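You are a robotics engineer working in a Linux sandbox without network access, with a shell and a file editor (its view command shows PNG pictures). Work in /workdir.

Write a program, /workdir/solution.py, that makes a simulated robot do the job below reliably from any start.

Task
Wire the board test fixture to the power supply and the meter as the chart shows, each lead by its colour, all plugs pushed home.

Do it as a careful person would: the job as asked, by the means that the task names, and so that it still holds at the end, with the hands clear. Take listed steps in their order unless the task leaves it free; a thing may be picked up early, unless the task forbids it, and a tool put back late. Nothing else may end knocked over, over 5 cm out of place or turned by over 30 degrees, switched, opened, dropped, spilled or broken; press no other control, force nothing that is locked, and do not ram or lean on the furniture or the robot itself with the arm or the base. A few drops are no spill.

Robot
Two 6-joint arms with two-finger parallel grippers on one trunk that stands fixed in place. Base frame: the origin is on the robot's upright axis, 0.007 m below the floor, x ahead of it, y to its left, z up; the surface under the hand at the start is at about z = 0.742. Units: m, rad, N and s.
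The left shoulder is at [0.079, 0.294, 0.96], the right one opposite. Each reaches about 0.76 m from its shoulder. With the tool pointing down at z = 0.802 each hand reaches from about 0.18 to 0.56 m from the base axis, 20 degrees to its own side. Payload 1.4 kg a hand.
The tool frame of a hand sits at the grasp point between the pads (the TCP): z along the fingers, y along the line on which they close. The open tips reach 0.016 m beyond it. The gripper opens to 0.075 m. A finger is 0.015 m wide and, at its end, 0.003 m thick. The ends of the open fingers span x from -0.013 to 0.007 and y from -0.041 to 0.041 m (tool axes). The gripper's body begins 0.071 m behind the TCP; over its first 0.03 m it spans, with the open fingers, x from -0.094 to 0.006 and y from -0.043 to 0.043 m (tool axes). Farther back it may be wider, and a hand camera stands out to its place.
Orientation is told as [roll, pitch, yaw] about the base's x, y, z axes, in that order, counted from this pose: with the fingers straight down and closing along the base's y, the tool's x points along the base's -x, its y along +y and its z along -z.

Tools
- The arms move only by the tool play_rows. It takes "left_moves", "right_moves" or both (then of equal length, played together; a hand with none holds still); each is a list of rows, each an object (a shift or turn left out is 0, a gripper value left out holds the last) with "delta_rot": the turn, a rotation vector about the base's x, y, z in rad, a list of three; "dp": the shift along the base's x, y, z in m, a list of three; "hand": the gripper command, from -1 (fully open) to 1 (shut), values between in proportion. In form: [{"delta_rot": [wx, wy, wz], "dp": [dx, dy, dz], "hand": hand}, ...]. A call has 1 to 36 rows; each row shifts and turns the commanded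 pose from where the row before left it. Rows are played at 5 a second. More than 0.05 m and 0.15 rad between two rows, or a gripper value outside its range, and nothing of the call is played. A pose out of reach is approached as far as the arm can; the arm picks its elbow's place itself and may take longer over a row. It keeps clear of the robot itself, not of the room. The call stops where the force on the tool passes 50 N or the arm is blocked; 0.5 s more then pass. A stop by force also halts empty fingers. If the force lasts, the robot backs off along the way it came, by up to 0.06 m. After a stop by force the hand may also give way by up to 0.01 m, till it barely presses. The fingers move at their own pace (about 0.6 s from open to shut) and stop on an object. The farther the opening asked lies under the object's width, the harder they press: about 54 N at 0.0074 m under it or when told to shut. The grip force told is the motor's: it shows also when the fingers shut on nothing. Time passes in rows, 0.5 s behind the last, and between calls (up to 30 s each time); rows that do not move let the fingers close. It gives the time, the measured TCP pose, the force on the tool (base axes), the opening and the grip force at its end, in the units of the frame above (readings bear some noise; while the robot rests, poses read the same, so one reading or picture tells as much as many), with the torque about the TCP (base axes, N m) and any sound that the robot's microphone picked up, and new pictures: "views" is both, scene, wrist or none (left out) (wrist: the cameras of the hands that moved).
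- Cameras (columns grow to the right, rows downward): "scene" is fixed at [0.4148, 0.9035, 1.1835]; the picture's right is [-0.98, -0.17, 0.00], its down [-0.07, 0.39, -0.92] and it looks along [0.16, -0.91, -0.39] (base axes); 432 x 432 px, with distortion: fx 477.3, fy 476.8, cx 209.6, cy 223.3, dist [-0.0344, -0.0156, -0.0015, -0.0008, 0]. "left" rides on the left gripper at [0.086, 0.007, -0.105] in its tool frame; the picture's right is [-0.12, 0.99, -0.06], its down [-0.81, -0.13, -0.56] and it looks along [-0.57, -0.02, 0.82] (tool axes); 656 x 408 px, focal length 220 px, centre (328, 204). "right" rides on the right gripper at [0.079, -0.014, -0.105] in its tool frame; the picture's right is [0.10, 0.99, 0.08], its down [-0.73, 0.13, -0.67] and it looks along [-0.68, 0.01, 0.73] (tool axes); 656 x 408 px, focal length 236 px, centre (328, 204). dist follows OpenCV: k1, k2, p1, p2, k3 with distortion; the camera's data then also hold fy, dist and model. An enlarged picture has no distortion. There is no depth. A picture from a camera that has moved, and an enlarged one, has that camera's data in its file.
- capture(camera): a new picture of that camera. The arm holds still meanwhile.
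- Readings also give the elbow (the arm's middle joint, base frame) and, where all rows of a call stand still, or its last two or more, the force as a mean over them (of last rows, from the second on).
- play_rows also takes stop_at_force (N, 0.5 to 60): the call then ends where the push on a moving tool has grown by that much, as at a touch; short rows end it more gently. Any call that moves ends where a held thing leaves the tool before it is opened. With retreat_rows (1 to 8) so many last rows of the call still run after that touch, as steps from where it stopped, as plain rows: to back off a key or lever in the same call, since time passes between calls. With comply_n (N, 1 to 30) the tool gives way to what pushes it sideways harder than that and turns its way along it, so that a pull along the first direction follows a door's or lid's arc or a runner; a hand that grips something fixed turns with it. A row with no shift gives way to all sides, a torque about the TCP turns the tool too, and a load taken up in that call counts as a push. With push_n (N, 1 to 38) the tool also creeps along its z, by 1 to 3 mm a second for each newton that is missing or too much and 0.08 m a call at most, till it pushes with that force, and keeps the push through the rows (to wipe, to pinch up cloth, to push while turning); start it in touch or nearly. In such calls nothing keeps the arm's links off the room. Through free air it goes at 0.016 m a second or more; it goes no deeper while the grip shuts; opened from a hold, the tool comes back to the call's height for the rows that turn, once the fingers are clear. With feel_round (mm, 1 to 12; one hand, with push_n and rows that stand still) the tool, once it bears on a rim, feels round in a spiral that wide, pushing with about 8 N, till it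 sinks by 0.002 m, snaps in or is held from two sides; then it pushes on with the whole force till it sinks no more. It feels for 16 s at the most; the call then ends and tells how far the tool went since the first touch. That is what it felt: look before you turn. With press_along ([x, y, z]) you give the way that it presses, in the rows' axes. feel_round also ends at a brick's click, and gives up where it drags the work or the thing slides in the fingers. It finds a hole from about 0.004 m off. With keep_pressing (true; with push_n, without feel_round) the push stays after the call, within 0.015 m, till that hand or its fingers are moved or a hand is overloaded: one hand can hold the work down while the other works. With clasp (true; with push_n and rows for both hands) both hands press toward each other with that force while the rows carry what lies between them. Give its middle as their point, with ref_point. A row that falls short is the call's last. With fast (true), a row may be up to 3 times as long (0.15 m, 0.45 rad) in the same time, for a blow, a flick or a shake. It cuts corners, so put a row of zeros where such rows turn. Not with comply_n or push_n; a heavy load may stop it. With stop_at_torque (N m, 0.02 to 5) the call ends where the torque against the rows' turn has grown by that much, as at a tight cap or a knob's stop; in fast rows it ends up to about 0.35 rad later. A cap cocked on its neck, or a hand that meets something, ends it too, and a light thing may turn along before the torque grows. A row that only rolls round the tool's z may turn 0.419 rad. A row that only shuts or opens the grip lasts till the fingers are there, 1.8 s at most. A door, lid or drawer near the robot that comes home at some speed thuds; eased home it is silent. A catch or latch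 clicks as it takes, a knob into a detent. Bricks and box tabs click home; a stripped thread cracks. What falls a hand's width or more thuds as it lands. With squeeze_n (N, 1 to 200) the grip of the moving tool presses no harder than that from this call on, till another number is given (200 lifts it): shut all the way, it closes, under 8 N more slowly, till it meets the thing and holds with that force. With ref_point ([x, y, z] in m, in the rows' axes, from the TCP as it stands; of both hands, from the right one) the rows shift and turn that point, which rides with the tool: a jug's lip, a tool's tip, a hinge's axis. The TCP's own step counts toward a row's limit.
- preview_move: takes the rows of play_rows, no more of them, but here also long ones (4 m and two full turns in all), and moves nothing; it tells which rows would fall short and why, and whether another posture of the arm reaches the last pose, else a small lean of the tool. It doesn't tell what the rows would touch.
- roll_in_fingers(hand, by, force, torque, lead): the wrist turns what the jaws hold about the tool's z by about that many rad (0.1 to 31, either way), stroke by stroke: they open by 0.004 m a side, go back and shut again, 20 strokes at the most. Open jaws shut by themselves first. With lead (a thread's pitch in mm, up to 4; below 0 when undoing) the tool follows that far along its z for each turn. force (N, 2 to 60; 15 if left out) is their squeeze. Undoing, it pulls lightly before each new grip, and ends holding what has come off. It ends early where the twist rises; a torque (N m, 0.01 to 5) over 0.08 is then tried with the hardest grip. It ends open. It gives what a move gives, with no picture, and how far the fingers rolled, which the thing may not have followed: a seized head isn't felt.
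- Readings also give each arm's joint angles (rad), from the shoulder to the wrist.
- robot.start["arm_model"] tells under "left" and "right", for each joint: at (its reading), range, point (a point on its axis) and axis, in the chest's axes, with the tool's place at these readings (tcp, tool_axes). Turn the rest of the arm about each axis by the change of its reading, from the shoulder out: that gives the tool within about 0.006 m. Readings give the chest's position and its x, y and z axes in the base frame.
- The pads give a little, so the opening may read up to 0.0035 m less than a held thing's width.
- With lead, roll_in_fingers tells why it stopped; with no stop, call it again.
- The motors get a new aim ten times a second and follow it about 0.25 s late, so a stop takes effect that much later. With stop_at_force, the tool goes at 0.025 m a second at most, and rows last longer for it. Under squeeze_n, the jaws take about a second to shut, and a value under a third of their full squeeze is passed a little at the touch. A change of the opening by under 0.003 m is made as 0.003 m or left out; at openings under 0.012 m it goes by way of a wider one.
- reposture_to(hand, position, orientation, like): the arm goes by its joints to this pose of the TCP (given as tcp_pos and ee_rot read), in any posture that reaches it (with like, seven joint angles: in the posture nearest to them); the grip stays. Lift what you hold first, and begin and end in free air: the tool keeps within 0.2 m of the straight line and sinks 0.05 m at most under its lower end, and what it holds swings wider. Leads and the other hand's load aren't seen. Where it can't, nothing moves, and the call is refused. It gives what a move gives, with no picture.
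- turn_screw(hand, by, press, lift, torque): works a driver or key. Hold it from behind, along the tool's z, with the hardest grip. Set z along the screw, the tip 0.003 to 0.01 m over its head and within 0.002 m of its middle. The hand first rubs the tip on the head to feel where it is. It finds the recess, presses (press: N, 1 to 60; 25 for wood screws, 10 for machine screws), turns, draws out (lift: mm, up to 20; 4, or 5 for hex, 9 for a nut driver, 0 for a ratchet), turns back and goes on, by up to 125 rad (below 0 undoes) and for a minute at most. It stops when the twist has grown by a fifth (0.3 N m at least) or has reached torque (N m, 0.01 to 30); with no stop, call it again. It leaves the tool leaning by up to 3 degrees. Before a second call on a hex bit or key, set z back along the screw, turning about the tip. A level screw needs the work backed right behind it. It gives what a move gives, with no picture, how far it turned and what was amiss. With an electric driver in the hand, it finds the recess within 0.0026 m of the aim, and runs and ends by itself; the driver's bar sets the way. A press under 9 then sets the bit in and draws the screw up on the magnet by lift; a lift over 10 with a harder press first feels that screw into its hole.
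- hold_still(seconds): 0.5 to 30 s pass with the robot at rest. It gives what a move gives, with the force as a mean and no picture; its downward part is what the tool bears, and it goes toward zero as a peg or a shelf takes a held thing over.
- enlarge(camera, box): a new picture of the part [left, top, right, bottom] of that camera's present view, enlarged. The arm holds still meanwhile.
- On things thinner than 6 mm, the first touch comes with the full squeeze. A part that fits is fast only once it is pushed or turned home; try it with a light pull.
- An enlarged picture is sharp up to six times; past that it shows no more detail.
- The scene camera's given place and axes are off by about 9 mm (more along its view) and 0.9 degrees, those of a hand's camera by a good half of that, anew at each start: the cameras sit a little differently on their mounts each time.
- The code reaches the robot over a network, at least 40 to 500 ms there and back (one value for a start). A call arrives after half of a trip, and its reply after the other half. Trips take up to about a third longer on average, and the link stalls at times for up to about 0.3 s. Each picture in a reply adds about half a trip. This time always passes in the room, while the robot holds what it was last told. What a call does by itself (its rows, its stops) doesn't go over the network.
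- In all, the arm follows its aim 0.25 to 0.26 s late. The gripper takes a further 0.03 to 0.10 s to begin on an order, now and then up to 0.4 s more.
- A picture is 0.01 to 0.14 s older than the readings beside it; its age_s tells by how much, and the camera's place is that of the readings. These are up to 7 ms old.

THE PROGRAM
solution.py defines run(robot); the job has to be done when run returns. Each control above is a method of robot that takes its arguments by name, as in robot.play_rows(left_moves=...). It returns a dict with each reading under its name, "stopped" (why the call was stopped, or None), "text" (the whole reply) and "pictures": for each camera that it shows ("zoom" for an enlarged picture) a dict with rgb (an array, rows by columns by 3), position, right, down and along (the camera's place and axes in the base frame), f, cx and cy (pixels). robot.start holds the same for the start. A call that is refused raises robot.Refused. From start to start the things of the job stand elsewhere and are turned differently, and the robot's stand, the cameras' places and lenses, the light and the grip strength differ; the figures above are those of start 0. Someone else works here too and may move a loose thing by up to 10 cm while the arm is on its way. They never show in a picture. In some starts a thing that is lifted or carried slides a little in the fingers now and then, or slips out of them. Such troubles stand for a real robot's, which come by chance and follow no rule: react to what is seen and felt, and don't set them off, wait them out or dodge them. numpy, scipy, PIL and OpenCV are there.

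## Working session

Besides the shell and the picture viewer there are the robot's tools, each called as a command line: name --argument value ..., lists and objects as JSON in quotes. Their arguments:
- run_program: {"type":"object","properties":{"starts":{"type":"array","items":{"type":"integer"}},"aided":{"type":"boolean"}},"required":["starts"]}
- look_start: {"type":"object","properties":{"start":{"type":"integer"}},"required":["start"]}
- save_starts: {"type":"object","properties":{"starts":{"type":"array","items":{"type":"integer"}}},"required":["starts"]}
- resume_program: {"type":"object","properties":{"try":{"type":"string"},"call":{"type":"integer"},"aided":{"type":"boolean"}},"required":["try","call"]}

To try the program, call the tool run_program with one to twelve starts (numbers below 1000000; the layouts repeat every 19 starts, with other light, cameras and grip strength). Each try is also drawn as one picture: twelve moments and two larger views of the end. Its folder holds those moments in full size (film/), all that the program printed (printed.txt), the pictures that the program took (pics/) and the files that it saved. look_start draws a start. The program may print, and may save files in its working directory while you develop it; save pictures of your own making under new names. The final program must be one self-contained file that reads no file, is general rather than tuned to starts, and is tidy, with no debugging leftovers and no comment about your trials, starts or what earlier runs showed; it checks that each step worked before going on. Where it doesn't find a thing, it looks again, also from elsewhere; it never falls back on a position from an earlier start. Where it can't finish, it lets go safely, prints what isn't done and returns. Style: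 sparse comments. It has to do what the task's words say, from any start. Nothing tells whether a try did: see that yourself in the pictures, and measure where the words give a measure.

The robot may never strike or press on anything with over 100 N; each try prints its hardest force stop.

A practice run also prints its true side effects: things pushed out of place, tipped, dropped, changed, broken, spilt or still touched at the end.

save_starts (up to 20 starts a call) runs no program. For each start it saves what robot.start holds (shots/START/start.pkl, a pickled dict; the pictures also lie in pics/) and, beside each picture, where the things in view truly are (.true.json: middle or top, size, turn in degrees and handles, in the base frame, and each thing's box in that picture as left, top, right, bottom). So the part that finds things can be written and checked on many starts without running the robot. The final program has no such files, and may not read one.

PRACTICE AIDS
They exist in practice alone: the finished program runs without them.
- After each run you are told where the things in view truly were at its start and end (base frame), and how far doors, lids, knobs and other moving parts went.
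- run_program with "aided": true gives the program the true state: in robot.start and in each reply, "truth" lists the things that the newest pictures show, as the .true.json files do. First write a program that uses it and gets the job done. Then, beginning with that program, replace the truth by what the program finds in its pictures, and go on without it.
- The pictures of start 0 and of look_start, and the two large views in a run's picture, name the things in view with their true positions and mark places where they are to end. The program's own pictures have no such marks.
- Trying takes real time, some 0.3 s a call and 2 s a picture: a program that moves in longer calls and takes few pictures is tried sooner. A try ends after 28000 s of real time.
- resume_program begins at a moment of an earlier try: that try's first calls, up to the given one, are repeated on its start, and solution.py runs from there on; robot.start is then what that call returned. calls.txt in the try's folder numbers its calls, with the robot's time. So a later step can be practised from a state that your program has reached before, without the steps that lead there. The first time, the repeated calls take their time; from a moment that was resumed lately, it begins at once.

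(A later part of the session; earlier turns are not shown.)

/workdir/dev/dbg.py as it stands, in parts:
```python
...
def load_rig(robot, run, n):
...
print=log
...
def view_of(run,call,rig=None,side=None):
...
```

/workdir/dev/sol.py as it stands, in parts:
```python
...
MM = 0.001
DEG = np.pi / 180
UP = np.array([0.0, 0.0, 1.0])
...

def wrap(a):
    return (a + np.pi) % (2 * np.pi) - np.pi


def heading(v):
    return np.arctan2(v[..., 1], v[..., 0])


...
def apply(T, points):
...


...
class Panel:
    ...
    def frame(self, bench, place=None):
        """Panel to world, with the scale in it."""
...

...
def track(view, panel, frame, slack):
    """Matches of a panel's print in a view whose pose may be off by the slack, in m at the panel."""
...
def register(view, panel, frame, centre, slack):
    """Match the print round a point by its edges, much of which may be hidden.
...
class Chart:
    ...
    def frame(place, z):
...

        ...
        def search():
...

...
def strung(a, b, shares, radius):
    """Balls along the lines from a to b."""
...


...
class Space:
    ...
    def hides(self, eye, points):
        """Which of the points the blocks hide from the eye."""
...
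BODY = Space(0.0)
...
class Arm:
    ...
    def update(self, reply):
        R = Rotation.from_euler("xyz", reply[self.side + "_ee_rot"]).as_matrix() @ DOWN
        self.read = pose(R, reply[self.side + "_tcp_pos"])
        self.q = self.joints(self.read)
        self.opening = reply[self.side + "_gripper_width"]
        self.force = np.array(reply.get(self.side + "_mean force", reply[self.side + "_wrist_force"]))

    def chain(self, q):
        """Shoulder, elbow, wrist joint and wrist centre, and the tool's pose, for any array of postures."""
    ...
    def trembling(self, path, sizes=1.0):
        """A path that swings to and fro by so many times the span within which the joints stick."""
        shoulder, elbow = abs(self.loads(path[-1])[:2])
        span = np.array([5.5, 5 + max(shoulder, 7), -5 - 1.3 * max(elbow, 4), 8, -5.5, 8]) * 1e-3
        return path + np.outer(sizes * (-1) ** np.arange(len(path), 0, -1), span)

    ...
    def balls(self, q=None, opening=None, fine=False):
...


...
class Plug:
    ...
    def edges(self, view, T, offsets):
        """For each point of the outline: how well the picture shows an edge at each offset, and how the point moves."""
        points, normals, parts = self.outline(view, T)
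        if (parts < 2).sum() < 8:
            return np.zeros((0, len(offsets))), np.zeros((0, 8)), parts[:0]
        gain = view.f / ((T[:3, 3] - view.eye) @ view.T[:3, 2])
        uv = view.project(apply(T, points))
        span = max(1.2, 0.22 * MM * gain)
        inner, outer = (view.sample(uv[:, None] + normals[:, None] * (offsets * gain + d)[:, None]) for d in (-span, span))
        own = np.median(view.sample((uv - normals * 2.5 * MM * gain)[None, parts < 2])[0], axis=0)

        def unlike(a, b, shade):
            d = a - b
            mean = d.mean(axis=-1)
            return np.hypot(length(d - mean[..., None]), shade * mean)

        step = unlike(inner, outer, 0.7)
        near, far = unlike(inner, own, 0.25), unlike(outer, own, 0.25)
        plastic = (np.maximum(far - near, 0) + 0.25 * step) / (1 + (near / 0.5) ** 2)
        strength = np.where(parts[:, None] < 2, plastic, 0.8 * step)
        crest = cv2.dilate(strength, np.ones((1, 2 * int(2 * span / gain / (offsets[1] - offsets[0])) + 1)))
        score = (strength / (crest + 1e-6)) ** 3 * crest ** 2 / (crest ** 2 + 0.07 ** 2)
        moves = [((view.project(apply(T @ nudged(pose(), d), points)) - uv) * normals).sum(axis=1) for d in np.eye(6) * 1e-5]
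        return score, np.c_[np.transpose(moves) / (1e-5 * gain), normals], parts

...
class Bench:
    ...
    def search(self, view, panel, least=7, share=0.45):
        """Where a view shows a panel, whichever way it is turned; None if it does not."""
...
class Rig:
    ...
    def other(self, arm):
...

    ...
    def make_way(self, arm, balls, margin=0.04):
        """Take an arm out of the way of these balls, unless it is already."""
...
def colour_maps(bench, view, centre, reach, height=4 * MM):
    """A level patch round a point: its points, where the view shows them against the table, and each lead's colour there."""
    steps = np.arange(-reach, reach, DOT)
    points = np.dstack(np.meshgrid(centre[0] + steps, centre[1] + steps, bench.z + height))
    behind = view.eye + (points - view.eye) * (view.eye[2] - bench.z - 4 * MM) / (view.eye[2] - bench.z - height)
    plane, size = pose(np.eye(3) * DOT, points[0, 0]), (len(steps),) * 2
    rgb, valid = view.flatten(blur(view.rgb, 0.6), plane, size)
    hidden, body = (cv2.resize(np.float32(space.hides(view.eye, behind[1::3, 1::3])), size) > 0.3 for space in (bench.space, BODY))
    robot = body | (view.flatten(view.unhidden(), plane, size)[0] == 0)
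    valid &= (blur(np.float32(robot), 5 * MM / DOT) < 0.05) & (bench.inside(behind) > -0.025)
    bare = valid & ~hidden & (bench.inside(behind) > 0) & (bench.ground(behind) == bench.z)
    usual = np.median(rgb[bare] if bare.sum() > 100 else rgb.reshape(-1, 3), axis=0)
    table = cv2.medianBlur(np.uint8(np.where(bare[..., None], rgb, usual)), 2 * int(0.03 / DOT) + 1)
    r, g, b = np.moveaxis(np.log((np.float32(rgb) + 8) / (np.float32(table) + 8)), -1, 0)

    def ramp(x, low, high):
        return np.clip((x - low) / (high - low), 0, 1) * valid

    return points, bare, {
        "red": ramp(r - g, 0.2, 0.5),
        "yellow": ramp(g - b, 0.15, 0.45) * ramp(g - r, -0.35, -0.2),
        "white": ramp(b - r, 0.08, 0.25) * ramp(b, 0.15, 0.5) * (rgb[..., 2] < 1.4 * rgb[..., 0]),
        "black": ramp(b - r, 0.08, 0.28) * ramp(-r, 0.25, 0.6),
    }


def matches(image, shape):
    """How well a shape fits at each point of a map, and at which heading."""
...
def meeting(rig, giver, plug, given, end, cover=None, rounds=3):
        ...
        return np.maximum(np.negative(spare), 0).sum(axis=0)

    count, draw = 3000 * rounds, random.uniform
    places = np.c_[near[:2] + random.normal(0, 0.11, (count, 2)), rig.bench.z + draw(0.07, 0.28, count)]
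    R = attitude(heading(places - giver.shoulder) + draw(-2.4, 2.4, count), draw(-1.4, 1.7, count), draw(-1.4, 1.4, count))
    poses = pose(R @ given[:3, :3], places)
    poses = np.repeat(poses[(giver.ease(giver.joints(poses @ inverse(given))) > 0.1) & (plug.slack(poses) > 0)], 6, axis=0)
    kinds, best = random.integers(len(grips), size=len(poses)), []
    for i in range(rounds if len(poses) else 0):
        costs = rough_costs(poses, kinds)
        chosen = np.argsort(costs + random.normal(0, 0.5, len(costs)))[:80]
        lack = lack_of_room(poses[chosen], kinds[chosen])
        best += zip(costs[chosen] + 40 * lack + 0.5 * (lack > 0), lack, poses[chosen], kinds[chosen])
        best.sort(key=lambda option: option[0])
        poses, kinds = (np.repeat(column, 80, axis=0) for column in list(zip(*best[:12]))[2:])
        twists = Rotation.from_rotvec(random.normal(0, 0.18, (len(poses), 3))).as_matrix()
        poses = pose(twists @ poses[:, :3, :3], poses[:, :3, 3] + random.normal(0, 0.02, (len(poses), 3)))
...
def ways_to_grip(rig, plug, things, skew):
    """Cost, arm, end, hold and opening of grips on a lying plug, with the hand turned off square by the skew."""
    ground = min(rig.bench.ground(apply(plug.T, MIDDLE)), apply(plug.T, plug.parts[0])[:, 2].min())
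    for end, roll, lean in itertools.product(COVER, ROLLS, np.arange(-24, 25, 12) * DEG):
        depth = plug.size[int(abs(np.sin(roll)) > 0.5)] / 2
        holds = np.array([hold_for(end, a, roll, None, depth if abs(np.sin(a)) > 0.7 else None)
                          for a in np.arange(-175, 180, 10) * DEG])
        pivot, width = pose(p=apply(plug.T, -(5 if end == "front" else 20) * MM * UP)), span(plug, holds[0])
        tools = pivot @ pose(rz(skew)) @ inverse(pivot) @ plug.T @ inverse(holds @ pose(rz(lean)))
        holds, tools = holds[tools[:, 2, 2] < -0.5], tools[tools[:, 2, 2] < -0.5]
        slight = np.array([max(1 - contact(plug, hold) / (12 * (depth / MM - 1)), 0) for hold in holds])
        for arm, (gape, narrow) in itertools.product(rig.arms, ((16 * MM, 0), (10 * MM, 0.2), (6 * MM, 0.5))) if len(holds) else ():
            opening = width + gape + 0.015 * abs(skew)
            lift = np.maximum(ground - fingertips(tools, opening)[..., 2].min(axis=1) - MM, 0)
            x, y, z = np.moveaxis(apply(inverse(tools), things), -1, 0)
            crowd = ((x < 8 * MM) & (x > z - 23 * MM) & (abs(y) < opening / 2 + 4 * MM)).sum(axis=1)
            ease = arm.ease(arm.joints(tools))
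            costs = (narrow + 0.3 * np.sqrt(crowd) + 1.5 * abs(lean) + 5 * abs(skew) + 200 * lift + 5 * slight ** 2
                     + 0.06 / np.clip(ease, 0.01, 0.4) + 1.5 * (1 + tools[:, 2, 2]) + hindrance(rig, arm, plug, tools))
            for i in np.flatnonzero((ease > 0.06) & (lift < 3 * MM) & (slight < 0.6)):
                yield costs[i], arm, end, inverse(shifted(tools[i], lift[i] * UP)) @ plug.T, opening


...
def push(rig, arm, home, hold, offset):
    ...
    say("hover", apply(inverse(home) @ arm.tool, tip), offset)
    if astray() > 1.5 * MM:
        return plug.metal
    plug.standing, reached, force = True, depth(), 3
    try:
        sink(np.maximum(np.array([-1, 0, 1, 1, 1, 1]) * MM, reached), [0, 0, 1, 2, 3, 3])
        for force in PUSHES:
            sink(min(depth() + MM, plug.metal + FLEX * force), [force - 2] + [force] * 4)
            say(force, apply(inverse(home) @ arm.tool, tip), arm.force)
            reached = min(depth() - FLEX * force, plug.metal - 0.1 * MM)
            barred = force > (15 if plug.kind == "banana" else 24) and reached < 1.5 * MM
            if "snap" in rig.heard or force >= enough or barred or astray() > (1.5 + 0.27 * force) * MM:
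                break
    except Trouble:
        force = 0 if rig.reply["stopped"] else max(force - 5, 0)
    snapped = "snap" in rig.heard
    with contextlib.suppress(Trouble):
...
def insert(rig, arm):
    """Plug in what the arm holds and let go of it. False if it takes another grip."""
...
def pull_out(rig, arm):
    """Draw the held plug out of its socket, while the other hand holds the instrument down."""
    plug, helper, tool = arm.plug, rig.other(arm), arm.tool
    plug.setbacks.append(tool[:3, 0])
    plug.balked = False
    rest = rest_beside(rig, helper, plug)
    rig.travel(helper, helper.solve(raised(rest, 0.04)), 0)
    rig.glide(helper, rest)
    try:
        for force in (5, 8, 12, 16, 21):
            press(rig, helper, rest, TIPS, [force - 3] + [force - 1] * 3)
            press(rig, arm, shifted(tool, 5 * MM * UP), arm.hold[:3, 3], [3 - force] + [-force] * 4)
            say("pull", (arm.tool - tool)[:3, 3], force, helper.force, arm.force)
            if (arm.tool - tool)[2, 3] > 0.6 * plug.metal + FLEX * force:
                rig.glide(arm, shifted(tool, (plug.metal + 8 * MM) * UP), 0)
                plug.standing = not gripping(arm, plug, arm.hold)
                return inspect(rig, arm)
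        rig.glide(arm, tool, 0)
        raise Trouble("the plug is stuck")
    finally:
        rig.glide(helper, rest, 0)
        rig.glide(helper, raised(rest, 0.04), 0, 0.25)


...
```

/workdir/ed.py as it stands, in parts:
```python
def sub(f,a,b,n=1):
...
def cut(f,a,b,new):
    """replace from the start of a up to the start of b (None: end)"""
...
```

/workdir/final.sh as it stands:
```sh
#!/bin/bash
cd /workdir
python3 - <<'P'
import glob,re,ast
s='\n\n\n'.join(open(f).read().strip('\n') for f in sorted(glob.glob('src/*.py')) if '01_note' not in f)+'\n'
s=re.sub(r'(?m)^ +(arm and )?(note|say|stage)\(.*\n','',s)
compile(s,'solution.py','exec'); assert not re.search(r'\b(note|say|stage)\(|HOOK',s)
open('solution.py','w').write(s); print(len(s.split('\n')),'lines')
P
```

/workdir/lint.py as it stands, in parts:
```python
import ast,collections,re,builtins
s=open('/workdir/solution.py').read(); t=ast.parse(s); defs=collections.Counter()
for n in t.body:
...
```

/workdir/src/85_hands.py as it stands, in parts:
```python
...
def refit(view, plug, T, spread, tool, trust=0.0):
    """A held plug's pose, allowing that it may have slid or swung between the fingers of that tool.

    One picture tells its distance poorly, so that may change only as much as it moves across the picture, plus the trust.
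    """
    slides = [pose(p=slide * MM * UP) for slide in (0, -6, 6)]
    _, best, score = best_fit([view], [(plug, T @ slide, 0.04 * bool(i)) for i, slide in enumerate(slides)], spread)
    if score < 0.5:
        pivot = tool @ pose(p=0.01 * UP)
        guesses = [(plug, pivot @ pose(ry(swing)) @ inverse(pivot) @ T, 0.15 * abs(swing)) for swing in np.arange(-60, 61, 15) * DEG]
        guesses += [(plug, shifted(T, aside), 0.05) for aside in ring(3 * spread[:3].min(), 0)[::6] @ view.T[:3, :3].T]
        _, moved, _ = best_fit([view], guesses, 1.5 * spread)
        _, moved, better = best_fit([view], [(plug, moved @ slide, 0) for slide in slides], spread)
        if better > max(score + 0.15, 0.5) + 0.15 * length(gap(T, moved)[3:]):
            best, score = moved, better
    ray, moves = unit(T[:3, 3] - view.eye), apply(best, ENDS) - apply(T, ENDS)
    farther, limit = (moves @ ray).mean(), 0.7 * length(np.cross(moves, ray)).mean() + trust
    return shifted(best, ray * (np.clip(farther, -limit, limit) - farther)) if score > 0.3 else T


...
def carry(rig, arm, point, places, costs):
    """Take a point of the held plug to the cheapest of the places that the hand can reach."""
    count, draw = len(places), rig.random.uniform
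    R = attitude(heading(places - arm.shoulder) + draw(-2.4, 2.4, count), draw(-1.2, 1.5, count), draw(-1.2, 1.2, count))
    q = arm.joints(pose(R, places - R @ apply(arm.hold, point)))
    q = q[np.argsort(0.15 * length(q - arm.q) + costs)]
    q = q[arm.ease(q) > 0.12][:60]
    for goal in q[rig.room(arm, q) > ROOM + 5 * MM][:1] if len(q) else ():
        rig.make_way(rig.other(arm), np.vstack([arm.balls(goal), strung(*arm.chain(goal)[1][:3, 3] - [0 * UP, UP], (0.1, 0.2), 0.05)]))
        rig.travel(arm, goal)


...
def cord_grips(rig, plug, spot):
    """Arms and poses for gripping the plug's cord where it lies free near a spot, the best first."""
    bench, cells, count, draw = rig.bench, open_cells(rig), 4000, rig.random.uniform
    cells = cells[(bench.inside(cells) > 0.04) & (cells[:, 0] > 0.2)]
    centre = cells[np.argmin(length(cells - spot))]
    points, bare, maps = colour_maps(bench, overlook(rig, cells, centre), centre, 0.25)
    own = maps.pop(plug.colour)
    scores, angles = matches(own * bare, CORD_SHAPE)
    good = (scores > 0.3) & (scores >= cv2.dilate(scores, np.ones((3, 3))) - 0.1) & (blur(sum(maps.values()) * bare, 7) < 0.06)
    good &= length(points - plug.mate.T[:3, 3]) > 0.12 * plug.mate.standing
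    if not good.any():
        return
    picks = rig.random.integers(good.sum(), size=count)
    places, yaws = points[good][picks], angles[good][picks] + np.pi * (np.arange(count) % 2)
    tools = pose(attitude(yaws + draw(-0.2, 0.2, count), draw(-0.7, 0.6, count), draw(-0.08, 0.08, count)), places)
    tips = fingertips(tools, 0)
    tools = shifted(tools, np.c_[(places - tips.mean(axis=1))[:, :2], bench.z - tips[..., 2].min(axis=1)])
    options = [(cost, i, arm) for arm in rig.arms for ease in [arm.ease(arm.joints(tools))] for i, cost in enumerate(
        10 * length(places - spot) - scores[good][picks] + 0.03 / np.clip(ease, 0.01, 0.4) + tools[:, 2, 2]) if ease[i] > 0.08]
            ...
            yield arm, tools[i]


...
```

```bash
cd /workdir; cp dev/sol.py /tmp/sol_old.py; sed -i 's/\bDOT\b/GRID/g' src/75_find.py; grep -n "\bDOT\b" src/8*.py src/9*.py; cat > /tmp/p.py <<'E'
import sys; sys.path.insert(0,'/workdir')
from ed import *
cut('src/10_geom.py','def wrap(','def heading(','')
sub('src/40_arm.py','''        self.force = np.array(reply.get(self.side + "_mean force", reply[self.side + "_wrist_force"]))
''','')
sub('src/88_insert.py','tip), arm.force)','tip), rig.reply[arm.side + "_wrist_force"])')
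sub('src/88_insert.py',', helper.force, arm.force)',', rig.reply[arm.side + "_wrist_force"])')
sub('src/40_arm.py','        span = np.array([5.5','        sticking = np.array([5.5'); sub('src/40_arm.py','0, -1), span)','0, -1), sticking)')
f='src/45_plug.py'
sub(f,'span = max(1.2','half = max(1.2'); sub(f,'(-span, span)','(-half, half)'); sub(f,'2 * span / gain','2 * half / gain')
sub('src/75_find.py','matches(','shape_scores(',2); sub('src/85_hands.py','matches(','shape_scores(')
sub('src/80_plan.py','for i in range(rounds if','for _ in range(rounds if')
sub('src/75_find.py','''    hidden, body = (cv2.resize(np.float32(space.hides(view.eye, behind[1::3, 1::3])), size) > 0.3 for space in (bench.space, BODY))''','''    hidden, body = (cv2.resize(np.float32(space.hides(view.eye, behind[1::3, 1::3])), size) > 0.3
                    for space in (bench.space, BODY))''')
sub('src/80_plan.py','''        for arm, (gape, narrow) in itertools.product(rig.arms, ((16 * MM, 0), (10 * MM, 0.2), (6 * MM, 0.5))) if len(holds) else ():
            opening = width + gape + 0.015''','''        for arm, (gape, narrow) in itertools.product(rig.arms, ((16, 0), (10, 0.2), (6, 0.5))) if len(holds) else ():
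            opening = width + gape * MM + 0.015''')
sub('src/85_hands.py','''0.15 * abs(swing)) for swing in np.arange(-60, 61, 15) * DEG]''','''0.15 * abs(swing))
                   for swing in np.arange(-60, 61, 15) * DEG]''')
sub('src/85_hands.py','''        rig.make_way(rig.other(arm), np.vstack([arm.balls(goal), strung(*arm.chain(goal)[1][:3, 3] - [0 * UP, UP], (0.1, 0.2), 0.05)]))
''','''        hand = arm.chain(goal)[1][:3, 3]
        rig.make_way(rig.other(arm), np.vstack([arm.balls(goal), strung(hand, hand - UP, (0.1, 0.2), 0.05)]))
''')
E
python3 /tmp/p.py; ./final.sh; python3 lint.py; ./exp.sh full.py; cd dev; cat > /tmp/a.py <<'E'
from dbg import *
run='052_start56'; rig=load_rig(None,run,329)[0]
for c,s,n,k in ((402,'left','supply','PLUS'),(404,'right','supply','PLUS'),(464,'right','fixture','PLUS'),(466,'left','fixture','PLUS')):
    v=view_of(run,c,rig,s); P=rig.bench.panels[n]
    for d in (1.5e-3,.2e-3):
        sol.DOT=d; t=time.time(); print(c,d,register(v,P,P.frame(rig.bench),apply(P.frame(rig.bench),P.sockets[k]),.012),round(time.time()-t,2))
cs=[int(l.split()[0]) for l in open(f'/workdir/runs/{run}/times.txt') if 'capture' in l][:4]
for c in cs:
    v=view_of(run,c,rig)
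    for d in (1.5e-3,.2e-3):
        sol.DOT=d; t=time.time(); print(c,d,[(rig.bench.search(v,P) is not None,len(track(v,P,P.frame(rig.bench),.025)[0])) for P in rig.bench.panels.values()],round(time.time()-t,2))
E
python3 - < /tmp/a.py
```

```text
2706 lines
twice []
unused ['run']
unused methods []
unread attrs set()
look_round unused {'q'}
read_chart unused {'q'}
credit unused {'plug', 'views', 'T'}
recognise unused {'q'}
unmoved unused {'q'}
examine unused {'q'}
long []
402 0.0015 (np.float32(4.983784), 1.5859774351119995, array([330.9952, 171.114 ])) 0.03
402 0.0002 (np.float32(4.9775996), 1.5849928855895996, array([330.995 , 171.1137])) 0.03
404 0.0015 (np.float32(2.9877284), 1.283707618713379, array([326.213, 159.227])) 0.03
404 0.0002 (np.float32(2.9877284), 1.283707618713379, array([326.213, 159.227])) 0.03
464 0.0015 (np.float32(4.0858765), 1.2670894861221313, array([327.212 , 172.3773])) 0.03
464 0.0002 (np.float32(4.0858765), 1.2670894861221313, array([327.212 , 172.3773])) 0.03
466 0.0015 (np.float32(2.89243), 1.0681010484695435, array([360.5568, 189.1299])) 0.03
466 0.0002 (np.float32(2.890536), 1.0669893026351929, array([360.557 , 189.1295])) 0.03
2 0.0015 [(True, 17), (True, 12), (False, 0)] 1.86
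2 0.0002 [(True, 17), (True, 12), (False, 0)] 1.94
4 0.0015 [(False, 0), (True, 9), (True, 13)] 1.98
4 0.0002 [(False, 0), (True, 9), (True, 13)] 2.01
6 0.0015 [(True, 15), (True, 12), (True, 13)] 2.03
6 0.0002 [(True, 15), (True, 12), (True, 13)] 1.99
8 0.0015 [(True, 16), (True, 12), (True, 13)] 2.02
8 0.0002 [(True, 16), (True, 12), (True, 13)] 2.03
```

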